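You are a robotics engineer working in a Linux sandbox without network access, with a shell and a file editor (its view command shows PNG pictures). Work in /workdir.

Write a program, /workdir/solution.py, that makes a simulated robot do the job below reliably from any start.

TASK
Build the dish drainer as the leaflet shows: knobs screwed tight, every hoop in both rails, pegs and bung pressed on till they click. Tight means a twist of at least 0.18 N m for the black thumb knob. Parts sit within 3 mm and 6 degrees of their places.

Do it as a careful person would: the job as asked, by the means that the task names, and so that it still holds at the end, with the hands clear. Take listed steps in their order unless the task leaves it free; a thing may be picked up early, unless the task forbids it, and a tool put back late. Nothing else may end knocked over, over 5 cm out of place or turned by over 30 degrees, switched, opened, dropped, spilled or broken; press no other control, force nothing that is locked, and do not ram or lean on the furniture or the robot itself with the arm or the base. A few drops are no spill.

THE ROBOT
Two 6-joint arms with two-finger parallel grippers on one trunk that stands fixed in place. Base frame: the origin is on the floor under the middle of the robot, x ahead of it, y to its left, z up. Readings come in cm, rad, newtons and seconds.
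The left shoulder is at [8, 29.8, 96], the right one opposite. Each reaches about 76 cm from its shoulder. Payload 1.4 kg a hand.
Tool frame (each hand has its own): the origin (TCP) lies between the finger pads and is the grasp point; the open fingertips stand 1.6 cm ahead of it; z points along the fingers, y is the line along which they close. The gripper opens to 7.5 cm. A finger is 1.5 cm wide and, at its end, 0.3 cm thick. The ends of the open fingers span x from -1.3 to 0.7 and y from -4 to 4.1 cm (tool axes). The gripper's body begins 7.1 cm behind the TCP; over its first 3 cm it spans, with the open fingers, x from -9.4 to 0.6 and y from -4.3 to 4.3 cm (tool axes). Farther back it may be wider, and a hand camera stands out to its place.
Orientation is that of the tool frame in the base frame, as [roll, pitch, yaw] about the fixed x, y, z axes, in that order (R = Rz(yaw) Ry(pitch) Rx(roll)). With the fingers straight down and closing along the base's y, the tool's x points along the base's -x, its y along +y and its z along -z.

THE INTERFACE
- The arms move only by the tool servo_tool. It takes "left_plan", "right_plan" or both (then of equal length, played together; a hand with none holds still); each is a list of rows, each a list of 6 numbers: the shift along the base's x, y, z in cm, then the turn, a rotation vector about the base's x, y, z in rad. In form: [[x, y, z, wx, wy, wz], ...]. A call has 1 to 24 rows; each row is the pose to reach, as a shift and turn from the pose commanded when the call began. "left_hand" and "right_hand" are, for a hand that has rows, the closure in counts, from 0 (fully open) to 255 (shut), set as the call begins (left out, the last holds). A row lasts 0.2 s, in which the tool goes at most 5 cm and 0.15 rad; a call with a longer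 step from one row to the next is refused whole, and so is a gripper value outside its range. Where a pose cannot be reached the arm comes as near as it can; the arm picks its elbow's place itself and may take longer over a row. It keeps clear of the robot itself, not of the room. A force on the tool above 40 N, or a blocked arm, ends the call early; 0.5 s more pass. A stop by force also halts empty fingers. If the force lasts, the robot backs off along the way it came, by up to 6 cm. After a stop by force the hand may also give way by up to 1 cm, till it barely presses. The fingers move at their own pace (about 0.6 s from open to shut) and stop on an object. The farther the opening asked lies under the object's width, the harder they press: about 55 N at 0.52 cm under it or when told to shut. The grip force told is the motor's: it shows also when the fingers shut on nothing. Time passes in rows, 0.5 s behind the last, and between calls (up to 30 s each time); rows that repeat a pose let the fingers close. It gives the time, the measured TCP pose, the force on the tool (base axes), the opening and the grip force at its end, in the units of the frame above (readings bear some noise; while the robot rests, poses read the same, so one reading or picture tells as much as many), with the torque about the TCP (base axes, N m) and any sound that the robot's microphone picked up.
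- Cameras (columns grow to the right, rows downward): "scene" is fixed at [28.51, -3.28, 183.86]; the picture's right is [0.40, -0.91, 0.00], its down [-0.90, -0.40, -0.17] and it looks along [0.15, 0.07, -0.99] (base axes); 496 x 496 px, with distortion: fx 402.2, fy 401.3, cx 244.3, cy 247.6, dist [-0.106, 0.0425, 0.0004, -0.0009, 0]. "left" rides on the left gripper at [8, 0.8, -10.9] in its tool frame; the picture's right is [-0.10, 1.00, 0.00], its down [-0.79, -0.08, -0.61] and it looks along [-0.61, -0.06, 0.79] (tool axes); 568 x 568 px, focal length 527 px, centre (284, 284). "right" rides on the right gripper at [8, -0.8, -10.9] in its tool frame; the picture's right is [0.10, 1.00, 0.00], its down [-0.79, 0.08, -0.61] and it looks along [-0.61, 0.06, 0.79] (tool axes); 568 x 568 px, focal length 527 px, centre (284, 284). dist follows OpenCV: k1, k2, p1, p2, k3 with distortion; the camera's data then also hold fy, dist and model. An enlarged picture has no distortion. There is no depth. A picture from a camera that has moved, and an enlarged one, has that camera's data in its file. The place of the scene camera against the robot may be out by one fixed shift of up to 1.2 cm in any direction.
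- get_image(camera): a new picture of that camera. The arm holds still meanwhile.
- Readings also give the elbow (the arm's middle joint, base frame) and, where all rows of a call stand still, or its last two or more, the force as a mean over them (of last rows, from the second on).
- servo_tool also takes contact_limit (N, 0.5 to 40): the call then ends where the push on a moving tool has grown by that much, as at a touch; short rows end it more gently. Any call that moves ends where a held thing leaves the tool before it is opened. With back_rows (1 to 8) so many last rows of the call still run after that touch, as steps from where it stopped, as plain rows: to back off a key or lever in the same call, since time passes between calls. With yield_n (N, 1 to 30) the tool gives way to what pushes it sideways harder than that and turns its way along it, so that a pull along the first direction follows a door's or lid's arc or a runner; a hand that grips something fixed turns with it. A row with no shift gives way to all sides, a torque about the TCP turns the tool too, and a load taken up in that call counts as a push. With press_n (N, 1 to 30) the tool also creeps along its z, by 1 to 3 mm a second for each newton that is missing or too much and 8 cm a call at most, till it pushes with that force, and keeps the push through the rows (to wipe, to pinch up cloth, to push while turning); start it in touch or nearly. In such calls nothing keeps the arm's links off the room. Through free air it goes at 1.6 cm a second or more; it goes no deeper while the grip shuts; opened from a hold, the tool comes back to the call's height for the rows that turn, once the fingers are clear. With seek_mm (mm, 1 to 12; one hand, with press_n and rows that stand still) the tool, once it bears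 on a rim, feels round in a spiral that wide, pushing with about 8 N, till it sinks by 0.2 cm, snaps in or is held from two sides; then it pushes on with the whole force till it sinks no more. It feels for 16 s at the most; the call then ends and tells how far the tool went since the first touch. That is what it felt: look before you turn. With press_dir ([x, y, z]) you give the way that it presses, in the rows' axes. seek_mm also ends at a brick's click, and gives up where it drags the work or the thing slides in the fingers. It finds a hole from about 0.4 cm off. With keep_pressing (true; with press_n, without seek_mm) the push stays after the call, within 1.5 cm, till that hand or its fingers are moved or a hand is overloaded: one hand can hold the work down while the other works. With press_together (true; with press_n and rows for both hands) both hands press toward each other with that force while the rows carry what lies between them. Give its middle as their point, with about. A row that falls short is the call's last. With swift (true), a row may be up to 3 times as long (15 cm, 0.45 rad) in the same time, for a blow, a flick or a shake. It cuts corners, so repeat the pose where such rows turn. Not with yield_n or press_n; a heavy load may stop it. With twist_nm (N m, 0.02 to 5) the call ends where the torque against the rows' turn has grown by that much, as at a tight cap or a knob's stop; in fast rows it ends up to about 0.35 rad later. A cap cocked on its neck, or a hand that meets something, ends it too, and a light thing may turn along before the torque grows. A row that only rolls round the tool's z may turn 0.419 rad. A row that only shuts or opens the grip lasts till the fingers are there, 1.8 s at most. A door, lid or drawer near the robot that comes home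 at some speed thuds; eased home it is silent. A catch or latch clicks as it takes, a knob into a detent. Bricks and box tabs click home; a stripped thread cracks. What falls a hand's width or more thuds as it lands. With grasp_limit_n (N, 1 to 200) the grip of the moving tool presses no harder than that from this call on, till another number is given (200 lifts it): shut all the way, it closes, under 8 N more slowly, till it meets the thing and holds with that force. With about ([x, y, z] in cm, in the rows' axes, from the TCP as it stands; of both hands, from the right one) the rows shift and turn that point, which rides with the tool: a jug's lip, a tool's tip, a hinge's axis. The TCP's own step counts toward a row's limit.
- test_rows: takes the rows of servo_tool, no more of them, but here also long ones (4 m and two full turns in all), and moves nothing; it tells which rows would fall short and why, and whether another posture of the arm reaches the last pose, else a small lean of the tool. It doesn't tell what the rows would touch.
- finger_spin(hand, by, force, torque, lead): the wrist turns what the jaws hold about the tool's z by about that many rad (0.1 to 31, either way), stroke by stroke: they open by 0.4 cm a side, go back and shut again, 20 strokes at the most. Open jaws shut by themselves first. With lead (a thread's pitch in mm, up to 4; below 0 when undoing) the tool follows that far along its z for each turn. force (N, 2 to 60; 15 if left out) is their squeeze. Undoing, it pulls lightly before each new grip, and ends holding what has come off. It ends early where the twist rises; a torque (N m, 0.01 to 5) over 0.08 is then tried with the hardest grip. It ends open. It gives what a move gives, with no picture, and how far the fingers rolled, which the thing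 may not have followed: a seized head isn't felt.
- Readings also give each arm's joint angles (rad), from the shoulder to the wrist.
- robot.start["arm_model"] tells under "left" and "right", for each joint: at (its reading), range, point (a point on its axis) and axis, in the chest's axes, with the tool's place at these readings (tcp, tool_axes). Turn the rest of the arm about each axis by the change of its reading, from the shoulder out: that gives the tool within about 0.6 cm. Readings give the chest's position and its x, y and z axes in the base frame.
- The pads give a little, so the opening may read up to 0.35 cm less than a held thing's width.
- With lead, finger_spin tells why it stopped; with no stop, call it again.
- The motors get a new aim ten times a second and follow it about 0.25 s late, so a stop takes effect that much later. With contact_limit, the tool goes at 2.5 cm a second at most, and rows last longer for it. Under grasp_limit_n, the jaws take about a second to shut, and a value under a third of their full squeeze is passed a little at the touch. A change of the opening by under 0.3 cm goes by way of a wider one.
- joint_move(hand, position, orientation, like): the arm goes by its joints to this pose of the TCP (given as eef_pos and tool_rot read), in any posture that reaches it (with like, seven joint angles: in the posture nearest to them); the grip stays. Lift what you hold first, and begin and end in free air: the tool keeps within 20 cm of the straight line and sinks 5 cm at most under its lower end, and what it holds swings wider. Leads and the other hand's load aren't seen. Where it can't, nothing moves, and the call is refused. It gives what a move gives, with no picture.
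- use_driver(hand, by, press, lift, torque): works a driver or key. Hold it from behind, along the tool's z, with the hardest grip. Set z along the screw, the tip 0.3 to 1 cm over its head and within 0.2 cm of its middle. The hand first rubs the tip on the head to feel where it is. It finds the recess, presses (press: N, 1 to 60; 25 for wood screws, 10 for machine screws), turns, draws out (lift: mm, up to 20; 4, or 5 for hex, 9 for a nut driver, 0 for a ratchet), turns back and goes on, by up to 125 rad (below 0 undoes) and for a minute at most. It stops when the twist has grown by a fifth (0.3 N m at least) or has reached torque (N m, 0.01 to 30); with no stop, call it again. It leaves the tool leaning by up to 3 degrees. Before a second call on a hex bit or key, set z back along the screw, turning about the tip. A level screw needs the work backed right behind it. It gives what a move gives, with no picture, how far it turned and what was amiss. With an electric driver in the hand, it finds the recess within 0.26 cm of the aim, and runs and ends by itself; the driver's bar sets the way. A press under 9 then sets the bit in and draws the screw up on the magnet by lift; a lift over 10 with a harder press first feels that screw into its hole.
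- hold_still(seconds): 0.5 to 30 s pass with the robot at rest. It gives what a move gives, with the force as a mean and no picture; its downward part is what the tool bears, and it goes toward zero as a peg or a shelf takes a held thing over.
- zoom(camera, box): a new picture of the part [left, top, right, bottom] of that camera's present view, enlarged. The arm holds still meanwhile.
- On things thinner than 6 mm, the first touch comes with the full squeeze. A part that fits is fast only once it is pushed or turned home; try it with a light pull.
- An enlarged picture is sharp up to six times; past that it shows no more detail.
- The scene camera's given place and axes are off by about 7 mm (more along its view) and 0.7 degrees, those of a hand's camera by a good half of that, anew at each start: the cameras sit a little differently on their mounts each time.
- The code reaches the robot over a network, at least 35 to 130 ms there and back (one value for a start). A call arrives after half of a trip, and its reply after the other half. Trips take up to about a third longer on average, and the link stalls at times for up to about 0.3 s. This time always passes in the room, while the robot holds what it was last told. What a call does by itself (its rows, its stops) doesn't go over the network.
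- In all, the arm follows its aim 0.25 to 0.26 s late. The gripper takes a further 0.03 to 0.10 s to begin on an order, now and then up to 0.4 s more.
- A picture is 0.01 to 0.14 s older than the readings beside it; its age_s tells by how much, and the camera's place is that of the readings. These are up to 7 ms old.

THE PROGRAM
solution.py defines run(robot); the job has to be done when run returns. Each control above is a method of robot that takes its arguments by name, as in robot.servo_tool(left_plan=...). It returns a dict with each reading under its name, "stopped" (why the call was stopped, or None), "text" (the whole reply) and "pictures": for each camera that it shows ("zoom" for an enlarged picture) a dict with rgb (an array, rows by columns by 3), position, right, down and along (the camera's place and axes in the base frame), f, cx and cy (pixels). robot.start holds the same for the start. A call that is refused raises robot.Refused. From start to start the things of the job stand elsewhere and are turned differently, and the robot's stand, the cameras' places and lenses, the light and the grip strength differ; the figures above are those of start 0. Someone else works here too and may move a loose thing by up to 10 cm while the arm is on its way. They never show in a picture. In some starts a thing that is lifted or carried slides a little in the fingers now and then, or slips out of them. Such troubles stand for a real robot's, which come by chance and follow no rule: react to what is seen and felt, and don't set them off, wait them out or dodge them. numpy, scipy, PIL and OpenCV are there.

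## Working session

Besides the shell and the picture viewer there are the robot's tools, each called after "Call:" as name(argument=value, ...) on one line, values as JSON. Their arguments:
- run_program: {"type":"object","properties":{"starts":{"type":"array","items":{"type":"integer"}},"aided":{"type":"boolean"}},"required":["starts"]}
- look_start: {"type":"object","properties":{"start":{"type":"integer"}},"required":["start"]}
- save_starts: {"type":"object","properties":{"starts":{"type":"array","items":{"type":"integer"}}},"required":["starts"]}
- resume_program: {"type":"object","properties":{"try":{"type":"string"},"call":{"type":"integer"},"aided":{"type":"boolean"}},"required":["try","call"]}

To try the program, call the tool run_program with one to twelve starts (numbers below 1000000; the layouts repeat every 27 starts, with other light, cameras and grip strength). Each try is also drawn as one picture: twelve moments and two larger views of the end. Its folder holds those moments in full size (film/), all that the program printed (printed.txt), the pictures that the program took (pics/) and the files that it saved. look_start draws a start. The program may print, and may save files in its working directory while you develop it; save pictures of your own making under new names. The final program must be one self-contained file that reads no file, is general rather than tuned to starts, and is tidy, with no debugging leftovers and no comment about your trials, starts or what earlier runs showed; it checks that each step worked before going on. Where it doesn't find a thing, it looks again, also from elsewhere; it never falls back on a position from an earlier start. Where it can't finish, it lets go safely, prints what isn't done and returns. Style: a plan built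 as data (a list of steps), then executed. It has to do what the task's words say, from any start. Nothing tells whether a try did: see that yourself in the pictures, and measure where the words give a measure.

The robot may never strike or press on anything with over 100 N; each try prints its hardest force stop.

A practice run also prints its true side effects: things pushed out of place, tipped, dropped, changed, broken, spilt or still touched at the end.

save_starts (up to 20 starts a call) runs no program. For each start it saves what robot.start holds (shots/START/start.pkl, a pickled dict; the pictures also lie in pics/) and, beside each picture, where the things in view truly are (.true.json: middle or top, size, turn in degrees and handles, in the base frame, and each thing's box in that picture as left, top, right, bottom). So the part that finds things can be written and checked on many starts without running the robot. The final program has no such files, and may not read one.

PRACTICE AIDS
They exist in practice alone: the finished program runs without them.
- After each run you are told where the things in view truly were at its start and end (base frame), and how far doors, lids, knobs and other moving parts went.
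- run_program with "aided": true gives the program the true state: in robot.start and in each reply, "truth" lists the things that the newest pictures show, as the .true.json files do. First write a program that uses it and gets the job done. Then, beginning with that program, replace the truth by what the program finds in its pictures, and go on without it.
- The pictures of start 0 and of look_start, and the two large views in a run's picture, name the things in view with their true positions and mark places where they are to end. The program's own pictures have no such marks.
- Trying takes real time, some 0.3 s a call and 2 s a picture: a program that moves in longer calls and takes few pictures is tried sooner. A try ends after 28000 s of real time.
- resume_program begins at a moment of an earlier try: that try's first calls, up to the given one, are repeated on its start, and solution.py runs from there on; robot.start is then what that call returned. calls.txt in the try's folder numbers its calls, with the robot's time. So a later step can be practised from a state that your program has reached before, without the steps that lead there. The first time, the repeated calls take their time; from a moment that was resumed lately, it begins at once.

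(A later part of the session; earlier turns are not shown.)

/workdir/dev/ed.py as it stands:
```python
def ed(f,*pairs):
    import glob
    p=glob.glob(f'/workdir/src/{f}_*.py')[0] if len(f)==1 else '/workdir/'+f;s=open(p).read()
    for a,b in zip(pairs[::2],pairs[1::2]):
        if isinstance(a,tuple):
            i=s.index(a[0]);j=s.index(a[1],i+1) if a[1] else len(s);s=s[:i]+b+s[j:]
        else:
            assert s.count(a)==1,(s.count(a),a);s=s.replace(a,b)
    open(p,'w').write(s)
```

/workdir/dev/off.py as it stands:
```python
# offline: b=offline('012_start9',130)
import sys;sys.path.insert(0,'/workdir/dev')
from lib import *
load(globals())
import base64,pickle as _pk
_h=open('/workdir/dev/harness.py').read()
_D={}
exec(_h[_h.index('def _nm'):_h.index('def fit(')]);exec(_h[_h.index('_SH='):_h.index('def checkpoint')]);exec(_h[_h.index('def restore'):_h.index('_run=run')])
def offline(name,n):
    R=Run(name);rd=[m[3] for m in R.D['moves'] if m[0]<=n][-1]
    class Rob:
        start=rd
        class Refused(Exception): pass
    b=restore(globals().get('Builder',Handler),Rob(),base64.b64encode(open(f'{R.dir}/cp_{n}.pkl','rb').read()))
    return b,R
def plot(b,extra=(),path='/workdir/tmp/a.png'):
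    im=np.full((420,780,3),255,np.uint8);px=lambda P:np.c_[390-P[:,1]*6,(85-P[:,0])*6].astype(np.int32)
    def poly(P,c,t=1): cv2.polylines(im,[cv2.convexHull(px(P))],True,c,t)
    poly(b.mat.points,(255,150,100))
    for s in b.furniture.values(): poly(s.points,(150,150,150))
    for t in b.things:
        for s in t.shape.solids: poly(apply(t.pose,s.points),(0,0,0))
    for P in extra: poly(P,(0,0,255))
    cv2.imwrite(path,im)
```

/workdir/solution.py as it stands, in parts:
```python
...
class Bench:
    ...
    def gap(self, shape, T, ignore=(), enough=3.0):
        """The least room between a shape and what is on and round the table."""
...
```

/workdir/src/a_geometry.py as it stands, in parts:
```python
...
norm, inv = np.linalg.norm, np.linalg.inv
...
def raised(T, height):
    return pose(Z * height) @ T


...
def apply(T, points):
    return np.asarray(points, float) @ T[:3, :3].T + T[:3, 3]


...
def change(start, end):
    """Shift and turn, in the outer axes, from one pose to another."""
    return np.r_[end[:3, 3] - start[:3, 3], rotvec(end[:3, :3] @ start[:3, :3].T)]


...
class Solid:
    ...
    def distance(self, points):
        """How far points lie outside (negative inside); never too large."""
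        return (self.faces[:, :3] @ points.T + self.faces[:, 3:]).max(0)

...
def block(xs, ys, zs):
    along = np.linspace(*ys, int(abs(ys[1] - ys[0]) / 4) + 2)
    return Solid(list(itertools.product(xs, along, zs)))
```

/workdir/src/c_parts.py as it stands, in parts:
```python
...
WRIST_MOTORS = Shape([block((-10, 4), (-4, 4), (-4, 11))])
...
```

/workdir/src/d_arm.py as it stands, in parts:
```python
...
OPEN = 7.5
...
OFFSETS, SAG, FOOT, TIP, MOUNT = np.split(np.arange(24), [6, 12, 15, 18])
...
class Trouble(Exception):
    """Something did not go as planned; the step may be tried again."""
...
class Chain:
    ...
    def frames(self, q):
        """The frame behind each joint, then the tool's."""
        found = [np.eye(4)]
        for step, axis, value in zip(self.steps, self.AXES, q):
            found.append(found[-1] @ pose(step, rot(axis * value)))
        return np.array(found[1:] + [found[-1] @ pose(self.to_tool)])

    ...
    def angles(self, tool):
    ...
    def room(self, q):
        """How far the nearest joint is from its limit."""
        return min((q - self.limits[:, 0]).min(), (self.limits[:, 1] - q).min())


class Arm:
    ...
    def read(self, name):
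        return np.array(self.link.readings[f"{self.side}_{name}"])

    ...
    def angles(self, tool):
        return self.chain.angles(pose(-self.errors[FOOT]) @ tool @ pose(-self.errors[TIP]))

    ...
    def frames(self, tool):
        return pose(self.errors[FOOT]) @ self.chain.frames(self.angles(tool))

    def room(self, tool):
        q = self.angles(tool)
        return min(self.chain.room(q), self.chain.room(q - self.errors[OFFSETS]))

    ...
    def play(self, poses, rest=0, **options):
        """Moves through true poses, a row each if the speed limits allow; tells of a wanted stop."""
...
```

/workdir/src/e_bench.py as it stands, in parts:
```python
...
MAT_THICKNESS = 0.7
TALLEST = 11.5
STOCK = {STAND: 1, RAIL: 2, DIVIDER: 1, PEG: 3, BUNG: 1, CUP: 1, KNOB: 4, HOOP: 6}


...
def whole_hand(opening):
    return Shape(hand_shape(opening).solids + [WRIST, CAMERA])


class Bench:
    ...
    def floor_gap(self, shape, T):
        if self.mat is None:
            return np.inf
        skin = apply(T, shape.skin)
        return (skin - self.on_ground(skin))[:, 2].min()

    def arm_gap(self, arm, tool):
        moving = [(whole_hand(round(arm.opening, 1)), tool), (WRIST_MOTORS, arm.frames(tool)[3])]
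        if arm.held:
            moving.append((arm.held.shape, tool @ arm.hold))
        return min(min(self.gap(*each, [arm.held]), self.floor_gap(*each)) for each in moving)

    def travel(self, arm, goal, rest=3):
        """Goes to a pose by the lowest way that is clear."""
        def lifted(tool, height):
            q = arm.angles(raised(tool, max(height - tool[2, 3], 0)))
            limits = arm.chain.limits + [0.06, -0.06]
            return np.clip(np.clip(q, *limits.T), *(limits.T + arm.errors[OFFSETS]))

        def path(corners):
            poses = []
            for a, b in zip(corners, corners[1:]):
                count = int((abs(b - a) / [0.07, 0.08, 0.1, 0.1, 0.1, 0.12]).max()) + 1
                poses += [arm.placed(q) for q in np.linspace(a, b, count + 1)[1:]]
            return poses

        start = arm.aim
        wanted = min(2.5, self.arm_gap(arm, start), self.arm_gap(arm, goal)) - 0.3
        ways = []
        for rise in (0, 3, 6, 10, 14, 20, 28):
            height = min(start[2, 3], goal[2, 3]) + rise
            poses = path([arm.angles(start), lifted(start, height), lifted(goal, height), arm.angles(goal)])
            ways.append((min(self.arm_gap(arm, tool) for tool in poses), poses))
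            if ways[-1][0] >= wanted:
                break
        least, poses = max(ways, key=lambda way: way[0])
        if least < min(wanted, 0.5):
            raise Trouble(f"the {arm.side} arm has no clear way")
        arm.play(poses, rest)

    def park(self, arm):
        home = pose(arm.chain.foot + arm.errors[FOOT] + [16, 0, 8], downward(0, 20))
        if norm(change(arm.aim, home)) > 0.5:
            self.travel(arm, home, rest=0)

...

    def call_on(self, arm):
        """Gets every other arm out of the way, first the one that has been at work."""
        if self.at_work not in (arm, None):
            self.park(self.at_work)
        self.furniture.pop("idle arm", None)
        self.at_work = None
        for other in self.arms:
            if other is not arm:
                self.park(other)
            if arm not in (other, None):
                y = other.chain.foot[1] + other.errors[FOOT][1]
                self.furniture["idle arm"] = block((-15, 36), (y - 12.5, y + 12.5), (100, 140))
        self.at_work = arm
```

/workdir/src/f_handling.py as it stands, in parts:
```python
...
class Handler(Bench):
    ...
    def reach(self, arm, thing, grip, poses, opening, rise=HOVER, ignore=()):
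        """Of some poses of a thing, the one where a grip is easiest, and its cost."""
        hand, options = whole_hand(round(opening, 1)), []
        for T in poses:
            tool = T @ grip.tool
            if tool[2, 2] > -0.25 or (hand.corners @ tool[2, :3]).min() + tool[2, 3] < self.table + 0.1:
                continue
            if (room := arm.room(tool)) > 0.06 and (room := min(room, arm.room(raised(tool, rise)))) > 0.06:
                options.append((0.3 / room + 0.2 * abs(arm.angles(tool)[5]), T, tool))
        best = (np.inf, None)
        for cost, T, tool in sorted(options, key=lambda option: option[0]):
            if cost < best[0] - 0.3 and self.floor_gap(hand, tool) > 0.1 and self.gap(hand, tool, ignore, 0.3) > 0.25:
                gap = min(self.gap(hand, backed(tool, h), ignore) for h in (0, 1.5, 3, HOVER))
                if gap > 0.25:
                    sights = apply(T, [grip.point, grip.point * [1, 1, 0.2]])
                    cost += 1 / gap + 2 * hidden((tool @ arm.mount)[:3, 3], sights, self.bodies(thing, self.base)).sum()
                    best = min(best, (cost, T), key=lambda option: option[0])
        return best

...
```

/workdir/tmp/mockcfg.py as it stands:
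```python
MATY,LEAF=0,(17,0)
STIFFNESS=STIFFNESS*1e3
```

```bash
cd /workdir && python - <<'E'
exec(open('dev/ed.py').read())
ed('e',('    def arm_gap','    def travel'),'''    def berth_gap(self, arm, tool):
        """The room between an arm's end and the place where the other arm waits."""
        y = sum(other.chain.foot[1] + other.errors[FOOT][1] for other in self.arms if other is not arm)
        points = np.r_[apply(tool, whole_hand(OPEN).corners), apply(arm.frames(tool)[3], WRIST_MOTORS.corners)]
        return BERTH.distance(points - y * Y).min()

    def arm_gap(self, arm, tool):
        moving = [(whole_hand(round(arm.opening, 1)), tool), (WRIST_MOTORS, arm.frames(tool)[3])]
        if arm.held:
            moving.append((arm.held.shape, tool @ arm.hold))
        gaps = [min(self.gap(*each, [arm.held]), self.floor_gap(*each)) for each in moving]
        return min(self.berth_gap(arm, tool), *gaps)

''',
('        start = arm.aim\n','        arm.play(poses, rest)'),'''        def wanted(tool):
            """Less than the usual room will do only next to a tight start or goal."""
            return min([2.5] + [gap + 0.3 * norm(change(end, tool) * [1, 1, 1, 8, 8, 8]) for end, gap in ends]) - 0.3

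        start, ways = arm.aim, []
        ends = [(end, self.arm_gap(arm, end)) for end in (start, goal)]
        for rise in (0, 3, 6, 10, 14, 20, 28):
            height = min(start[2, 3], goal[2, 3]) + rise
            poses = path([arm.angles(start), lifted(start, height), lifted(goal, height), arm.angles(goal)])
            gaps, wishes = np.transpose([(self.arm_gap(arm, tool), wanted(tool)) for tool in poses])
            if (gaps >= np.minimum(wishes, 0.5)).all():
                ways.append((np.maximum(wishes - gaps, 0).sum(), poses))
                if not ways[-1][0]:
                    break
        if not ways:
            raise Trouble(f"the {arm.side} arm has no clear way")
        poses = min(ways, key=lambda way: way[0])[1]
''',
('    def call_on',None),'''    def call_on(self, arm):
        """Gets every other arm out of the way, first the one that has been at work."""
        for other in sorted(self.arms, key=lambda other: other is not self.at_work):
            if other is not arm:
                self.park(other)
        self.at_work = arm


''','TALLEST = 11.5\n','TALLEST = 11.5\nBERTH = block((-15, 36), (-12.5, 12.5), (100, 140))\n')
ed('f','''(room := min(room, arm.room(raised(tool, rise)))) > 0.06:
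                options.append''','''(room := min(room, arm.room(raised(tool, rise)))) > 0.06:
                options.append''',
'''                if gap > 0.25:
''','''                if gap > 0.25 and self.berth_gap(arm, raised(tool, rise)) > 0.5:
''')
E
timeout 550 python dev/mock.py 0 11 4 3 2>&1 | tail | cut -c1-400
```

```text
11 sim 508 cpu 31 puts 16 hits [] base [37.  1.] rows [30, 31] mount knob 3: the right arm has no clear way | take the hands away: the right arm has no clear way | Not done: mount knob 3
0 sim 1111 cpu 34 puts 8 hits [] base [39. 13.] rows [16, 16, 30, 30] The dish drainer is built.
3 sim 715 cpu 27 puts 9 hits [] base [40. -3.] rows [30, 30, 30] mount knob 4: the knob cannot be gripped where it lies | Not done: mount knob 4
4 sim 722 cpu 49 puts 18 hits [] base [39.2 -2.8] rows [30] mount knob 1: the right arm has no clear way | mount knob 2: the right arm has no clear way | Not done: mount knob 2
```

```bash
cd /workdir && wc -l src/*.py dev/*.py && cat build.py
```

```text
   157 src/a_geometry.py
   281 src/b_vision.py
   203 src/c_parts.py
   243 src/d_arm.py
   415 src/e_bench.py
   411 src/f_handling.py
   329 src/g_building.py
     7 dev/at.py
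    28 dev/draw.py
    10 dev/drift.py
     9 dev/ed.py
   102 dev/harness.py
     7 dev/lib.py
    16 dev/m_base.py
    12 dev/m_close.py
    21 dev/m_rest.py
    34 dev/measure.py
   149 dev/mock.py
    16 dev/mont.py
     4 dev/mv.py
    24 dev/off.py
     9 dev/show.py
    14 dev/t.py
    11 dev/t_stock.py
    27 dev/t_track.py
     9 dev/t_two.py
     8 dev/tr.py
    19 dev/util.py
  2575 total
import glob,sys
s=''.join(open(f).read() for f in sorted(glob.glob('/workdir/src/*.py')))
if sys.argv[1:]!=['final']:
    import base64
    s+=''.join('\n'+(f'STATE={base64.b64encode(open(f,"rb").read())}' if f.endswith('.pkl') else open(f).read()) for f in sys.argv[1:])+open('/workdir/dev/harness.py').read()
open('/workdir/solution.py','w').write(s.rstrip()+'\n');compile(s,'s','exec')
```

```bash
cd /workdir && cat src/a_geometry.py src/d_arm.py
```

```text
"""Builds the dish drainer of the leaflet with two arms and their hand cameras.

Lengths are in cm and poses are 4 x 4 matrices. The arms first calibrate
themselves on the drainer's base; from then on every part is measured by fitting
its outline to a picture, before it is gripped, in the hand and in its place.
"""
import contextlib
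import copy
import itertools
import math
from collections import namedtuple
from functools import cached_property, lru_cache

import cv2
import numpy as np
from scipy.ndimage import maximum_filter1d
from scipy.optimize import least_squares, linear_sum_assignment
from scipy.spatial import ConvexHull
from scipy.spatial.transform import Rotation

# ---------------------------------------------------------------- geometry

X, Y, Z = np.eye(3)
DEG = np.pi / 180
norm, inv = np.linalg.norm, np.linalg.inv


def rot(vector):
    return cv2.Rodrigues(np.asarray(vector, float))[0]


def rotvec(matrix):
    return cv2.Rodrigues(np.ascontiguousarray(matrix[:3, :3]))[0].ravel()


def pose(position=(0, 0, 0), rotation=np.eye(3)):
    result = np.eye(4)
    result[:3, :3], result[:3, 3] = rotation, position
    return result


def turn(vector, about=(0, 0, 0)):
    """The motion that turns by a rotation vector about a point."""
    rotation = rot(vector)
    return pose(about - rotation @ about, rotation)


def raised(T, height):
    return pose(Z * height) @ T


def backed(tool, distance):
    """The tool moved as straight up as it can go without moving along the closing line."""
    return pose(distance * unit(Z - tool[2, 1] * tool[:3, 1])) @ tool


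def apply(T, points):
    return np.asarray(points, float) @ T[:3, :3].T + T[:3, 3]


def unit(vector):
    return vector / (norm(vector, axis=-1, keepdims=True) + 1e-12)


def angle(a, b):
    return np.arccos(np.clip(unit(a) @ unit(b), -1, 1))


def swing(a, b):
    """The shortest rotation vector that takes direction a to direction b."""
    axis = np.cross(a, b)
    if norm(axis) < 1e-9:
        axis = np.cross(a, X if abs(a[0]) < 0.9 else Y)
    return unit(axis) * angle(a, b)


def change(start, end):
    """Shift and turn, in the outer axes, from one pose to another."""
    return np.r_[end[:3, 3] - start[:3, 3], rotvec(end[:3, :3] @ start[:3, :3].T)]


def changed(T, step):
    return pose(T[:3, 3] + step[:3], rot(step[3:]) @ T[:3, :3])


def between(start, end, shift=4.0, twist=0.14):
    """Evenly spaced poses after start, up to end."""
    step = change(start, end)
    count = int(max(norm(step[:3]) / shift, norm(step[3:]) / twist)) + 1
    return [changed(start, step * k / count) for k in range(1, count + 1)]


def downward(yaw=0.0, pitch=0.0, roll=0.0):
    """Tool axes with the fingers down; pitch leans the tips away from the camera."""
    return rot(Z * yaw * DEG) @ rot(X * roll * DEG) @ rot(Y * (180 - pitch) * DEG)


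def circle(radius, z, x=0.0, y=0.0, count=48):
    a = np.arange(count) * 2 * np.pi / count
    return np.c_[x + radius * np.cos(a), y + radius * np.sin(a), np.full(count, z)]


def grid(middle, half_x, half_y, step):
    xs, ys = (np.arange(-half, half + step / 2, step) for half in (half_x, half_y))
    return middle + np.stack(np.meshgrid(xs, ys, 0, indexing="ij"), -1).reshape(-1, 3)


class Solid:
    """A convex body: the hull of some points, with a coarser hull for quick tests."""

    def __init__(self, points, coarse=None):
        self.points = np.array(points, float)
        hull = ConvexHull(self.points if coarse is None else coarse)
        self.faces = np.unique(hull.equations.round(4), axis=0)
        self.middle = (self.points.min(0) + self.points.max(0)) / 2
        self.half = np.ptp(self.points, axis=0) / 2
        self.radius = norm(self.points - self.middle, axis=1).max()
        self.triangles = hull.points[hull.simplices]

    def distance(self, points):
        """How far points lie outside (negative inside); never too large."""
        return (self.faces[:, :3] @ points.T + self.faces[:, 3:]).max(0)

    def beyond(self, low, high):
        """Whether a face parts the body from the box between two corners."""
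        normals = self.faces[:, :3]
        return (np.minimum(normals * low, normals * high).sum(1) + self.faces[:, 3]).max() > 0

    def crossed(self, eye, points, margin, reach):
        """Which lines of sight meet the body within reach times their length."""
        rate = (points - eye) @ self.faces[:, :3].T + 1e-12
        at = (margin - self.faces[:, :3] @ eye - self.faces[:, 3]) / rate
        enter = np.where(rate < 0, at, 0).max(1)
        leave = np.where(rate > 0, at, np.inf).min(1)
        return np.maximum(enter, 0) < np.minimum(leave, reach)

    def skin(self, spacing):
        """Points spread over the surface."""
        found = [self.triangles.reshape(-1, 3)]
        for corners in self.triangles:
            n = int(norm(corners - np.roll(corners, 1, 0), axis=1).max() / spacing) + 1
            shares = [(i, j, n - i - j) for i in range(n + 1) for j in range(n + 1 - i)]
            found.append(np.array(shares) @ corners / n)
        found = np.vstack(found)
        return found[np.unique(np.floor(found / spacing), axis=0, return_index=True)[1]]


def lathe(profile, x=0.0, y=0.0):
    """A round body from (radius, height) pairs."""
    return Solid(*(np.vstack([circle(r, z, x, y, n) for r, z in profile]) for n in (48, 16)))


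def block(xs, ys, zs):
    along = np.linspace(*ys, int(abs(ys[1] - ys[0]) / 4) + 2)
    return Solid(list(itertools.product(xs, along, zs)))


# ---------------------------------------------------------------- arms

OPEN = 7.5
STIFFNESS = np.array([80, 80, 80, 10, 10, 10]) * 100.0  # N cm per rad

# What calibration finds, and how large each error may be expected to be.
OFFSETS, SAG, FOOT, TIP, MOUNT = np.split(np.arange(24), [6, 12, 15, 18])
ERROR_SIZES = np.repeat([3 * DEG, 1 * DEG, 1.5, 0.6, 0.35, 0.5 * DEG], [6, 6, 3, 3, 3, 3])


class Trouble(Exception):
    """Something did not go as planned; the step may be tried again."""


class Link:
    """The robot and its newest readings."""

    def __init__(self, robot):
        self.robot = robot
        self.readings = robot.start
        self.heard = ""

    def call(self, name, **arguments):
        try:
            reply = getattr(self.robot, name)(**arguments)
        except self.robot.Refused as refusal:
            raise Trouble(f"{name} was refused: {refusal}") from None
        if "left_eef_pos" in reply:
            self.readings = reply
        self.heard += str(reply.get("heard", ""))
        return reply

    def picture(self, camera, box=None):
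        if box is None:
            return self.call("get_image", camera=camera)["pictures"][camera]
        return self.call("zoom", camera=camera, box=box)["pictures"]["zoom"]


class Chain:
    """An arm's links. Its angles count from the upright, stretched arm."""

    AXES = (Z, Y, Y, Y, X, Z)

    def __init__(self, model, chest):
        at, limits, points, axes = (np.delete(model[key], 2, axis=0)
                                    for key in ("at", "range", "point", "axis"))
        points = points + chest
        tool = pose(np.add(model["tcp"], chest), np.transpose(model["tool_axes"]))
        wrist = points[5] + axes[5] * ((points[4] - points[5]) @ axes[5])
        self.foot = np.r_[points[0, :2], points[1, 2]]
        self.lengths = norm(np.diff([self.foot, *points[1:4], wrist], axis=0), axis=1)
        self.steps = [self.foot, *(self.lengths[:, None] * [X, Z, Z, Z]), np.zeros(3)]
        self.to_tool = (tool[:3, 3] - wrist) @ tool[:3, :3]
        q = self.angles(tool)
        signs = np.sign((self.joint_axes(self.frames(q)) * axes).sum(1))
        self.limits = np.sort(q[:, None] + signs[:, None] * (limits - at[:, None]))
        self.limits[2, 0] = 0.3

    def frames(self, q):
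        """The frame behind each joint, then the tool's."""
        found = [np.eye(4)]
        for step, axis, value in zip(self.steps, self.AXES, q):
            found.append(found[-1] @ pose(step, rot(axis * value)))
        return np.array(found[1:] + [found[-1] @ pose(self.to_tool)])

    def tool(self, q):
        return self.frames(q)[-1]

    def joint_axes(self, frames):
        return np.einsum("kij,kj->ki", frames[:6, :3, :3], self.AXES)

    def torques(self, q, point, force):
        """What a force at a point of the tool does to each joint."""
        frames = self.frames(q)
        levers = apply(frames[-1], point) - frames[:6, :3, 3]
        return (np.cross(levers, force) * self.joint_axes(frames)).sum(1)

    def angles(self, tool):
        out, upper, fore, last = self.lengths
        x, y, z = tool[:3, 3] - tool[:3, :3] @ self.to_tool - self.foot
        heading = math.atan2(y, x)
        R = rot(-Z * heading) @ tool[:3, :3]
        slope = math.atan2(R[0, 2], R[2, 2]) % (2 * np.pi)
        r, z = math.hypot(x, y) - out - last * math.sin(slope), z - last * math.cos(slope)
        cosine = (r * r + z * z - upper ** 2 - fore ** 2) / (2 * upper * fore)
        elbow = math.acos(max(-1, min(1, cosine)))
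        shoulder = math.atan2(r, z) - math.atan2(fore * math.sin(elbow), upper + fore * math.cos(elbow))
        return np.array([heading, shoulder, elbow, slope - shoulder - elbow,
                         math.atan2(-R[1, 2], math.hypot(R[1, 0], R[1, 1])), math.atan2(R[1, 0], R[1, 1])])

    def room(self, q):
        """How far the nearest joint is from its limit."""
        return min((q - self.limits[:, 0]).min(), (self.limits[:, 1] - q).min())


class Arm:
    """One arm, driven in true poses: its calibration stands between them and the readings."""

    def __init__(self, link, side):
        start = link.robot.start
        self.link, self.side = link, side
        self.chain = Chain(start["arm_model"][side], start["chest position"])
        self.order, self.adrift = self.reading, True
        self.given_mount = inv(self.reading) @ camera_of(start["pictures"][side])
        self.errors = np.zeros(len(ERROR_SIZES))
        self.sightings = []
        self.balance = np.ones(3)
        self.held = self.grip = None
        self.hold = np.eye(4)

    def read(self, name):
        return np.array(self.link.readings[f"{self.side}_{name}"])

    @property
    def reading(self):
        return pose(self.read("eef_pos"), Rotation.from_euler("xyz", self.read("tool_rot")).as_matrix())

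    @property
    def opening(self):
        return max(float(self.read("gripper_width")), 0.0)

    @property
    def gripping(self):
        return self.held is not None and abs(self.opening - self.grip.width + 0.1) < 0.3

    @property
    def tool(self):
        return self.corrected(self.reading, self.errors)

    @property
    def aim(self):
        return self.corrected(self.order, self.errors)

    def joint_errors(self, q, errors):
        return errors[OFFSETS] + errors[SAG] * self.chain.torques(q, (-4, 0, -12), -Z / 30)

    def corrected(self, reading, errors):
        q = self.chain.angles(reading)
        return pose(errors[FOOT]) @ self.chain.tool(q + self.joint_errors(q, errors)) @ pose(errors[TIP])

    def uncorrected(self, tool):
        true = q = self.angles(tool)
        for _ in range(2):
            q = true - self.joint_errors(q, self.errors)
        return self.chain.tool(q)

    def angles(self, tool):
        return self.chain.angles(pose(-self.errors[FOOT]) @ tool @ pose(-self.errors[TIP]))

    def placed(self, q):
        return pose(self.errors[FOOT]) @ self.chain.tool(q) @ pose(self.errors[TIP])

    def frames(self, tool):
        return pose(self.errors[FOOT]) @ self.chain.frames(self.angles(tool))

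    def room(self, tool):
        q = self.angles(tool)
        return min(self.chain.room(q), self.chain.room(q - self.errors[OFFSETS]))

    @property
    def mount(self):
        return changed(self.given_mount, self.errors[MOUNT])

    def view(self, picture):
        tool = self.tool
        return View(picture, tool @ self.mount, hand_shape(round(self.opening, 1)).bodies(tool, 0.12), self.balance)

    def foresight(self, tool):
        """What the camera would take in from a pose, with the hand open."""
        blank = self.link.robot.start["pictures"][self.side]
        return View(blank, tool @ self.mount, hand_shape(OPEN).bodies(tool, 0.6))

    def look(self):
        return self.view(self.link.picture(self.side))

    def note(self, reading, camera, information, slack):
        """Keeps where the camera was found: in the room or, with no reading, on the hand."""
        doubt = inv(information + 1e-2 * np.eye(6))
        doubt += np.diag(np.repeat([slack, 2 * slack * DEG], 3) ** 2)
        self.sightings.append((reading, camera, inv(np.linalg.cholesky(doubt))))

    def calibrate(self):
        """Fits the errors to all sightings; returns how far off each of them is left."""
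        def misses(scaled):
            errors = scaled * ERROR_SIZES
            mount = changed(self.given_mount, errors[MOUNT])
            return np.concatenate([scaled] + [
                weight @ change(camera, mount if reading is None else self.corrected(reading, errors) @ mount)
                for reading, camera, weight in self.sightings])

        result = least_squares(misses, self.errors / ERROR_SIZES + 1e-2, loss="soft_l1", f_scale=2,
                               max_nfev=25, ftol=1e-4)
        self.errors = result.x * ERROR_SIZES
        return norm(result.fun[len(ERROR_SIZES):].reshape(-1, 6), axis=1)

    def renew_order(self):
        """A stop leaves the robot with an order of its own; this sets a known one."""
        reading = self.reading
        with contextlib.suppress(Trouble):
            self.link.call("joint_move", hand=self.side, position=self.read("eef_pos").tolist(),
                           orientation=self.read("tool_rot").tolist(), like=self.read("joint angles").tolist())
            self.order, self.adrift = reading, False

    def play(self, poses, rest=0, **options):
        """Moves through true poses, a row each if the speed limits allow; tells of a wanted stop."""
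        if self.adrift and poses:
            self.renew_order()
        orders, haste = [self.order], 3 if options.get("swift") else 1
        for tool in poses:
            orders += between(orders[-1], self.uncorrected(tool), 4.8 * haste, 0.145 * haste)
        orders = orders[1:] + orders[-1:] * rest
        for first in range(0, len(orders), 24):
            batch = orders[first:first + 24]
            options[f"{self.side}_plan"] = [change(self.order, T).tolist() for T in batch]
            reply = self.link.call("servo_tool", **options)
            self.order = batch[-1]
            if reply["stopped"] or "short" in reply["text"]:
                self.order, self.adrift = self.reading, True
                if reply["stopped"] and options.keys() & {"twist_nm", "press_n", "contact_limit"}:
                    return True
                if poses or reply["stopped"]:
                    raise Trouble(f"the {self.side} arm was stopped: {reply['stopped'] or 'out of reach'}")
        return False

    def line(self, tool, pace=1.5, rest=0):
        self.play(between(self.aim, tool, pace, 0.1), rest)

    def pushing(self, tool, force):
        """The order under which the soft arm, held at a pose, pushes with a force."""
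        q = self.angles(tool)
        return self.placed(q + self.chain.torques(q, (0, 0, 0), force) / STIFFNESS)

    def press(self, force, rest=5, **options):
        """Bears straight down with a force."""
        down = unit(change(self.order, self.uncorrected(raised(self.aim, -1)))[:3])
        self.play([], rest, press_n=force, press_dir=down.tolist(), **options)
        self.order, self.adrift = self.reading, True

    def set_opening(self, opening):
        counts = int(np.clip(round(255 * (1 - opening / OPEN)), 0, 255))
        self.play([], rest=2, **{f"{self.side}_hand": counts})
```

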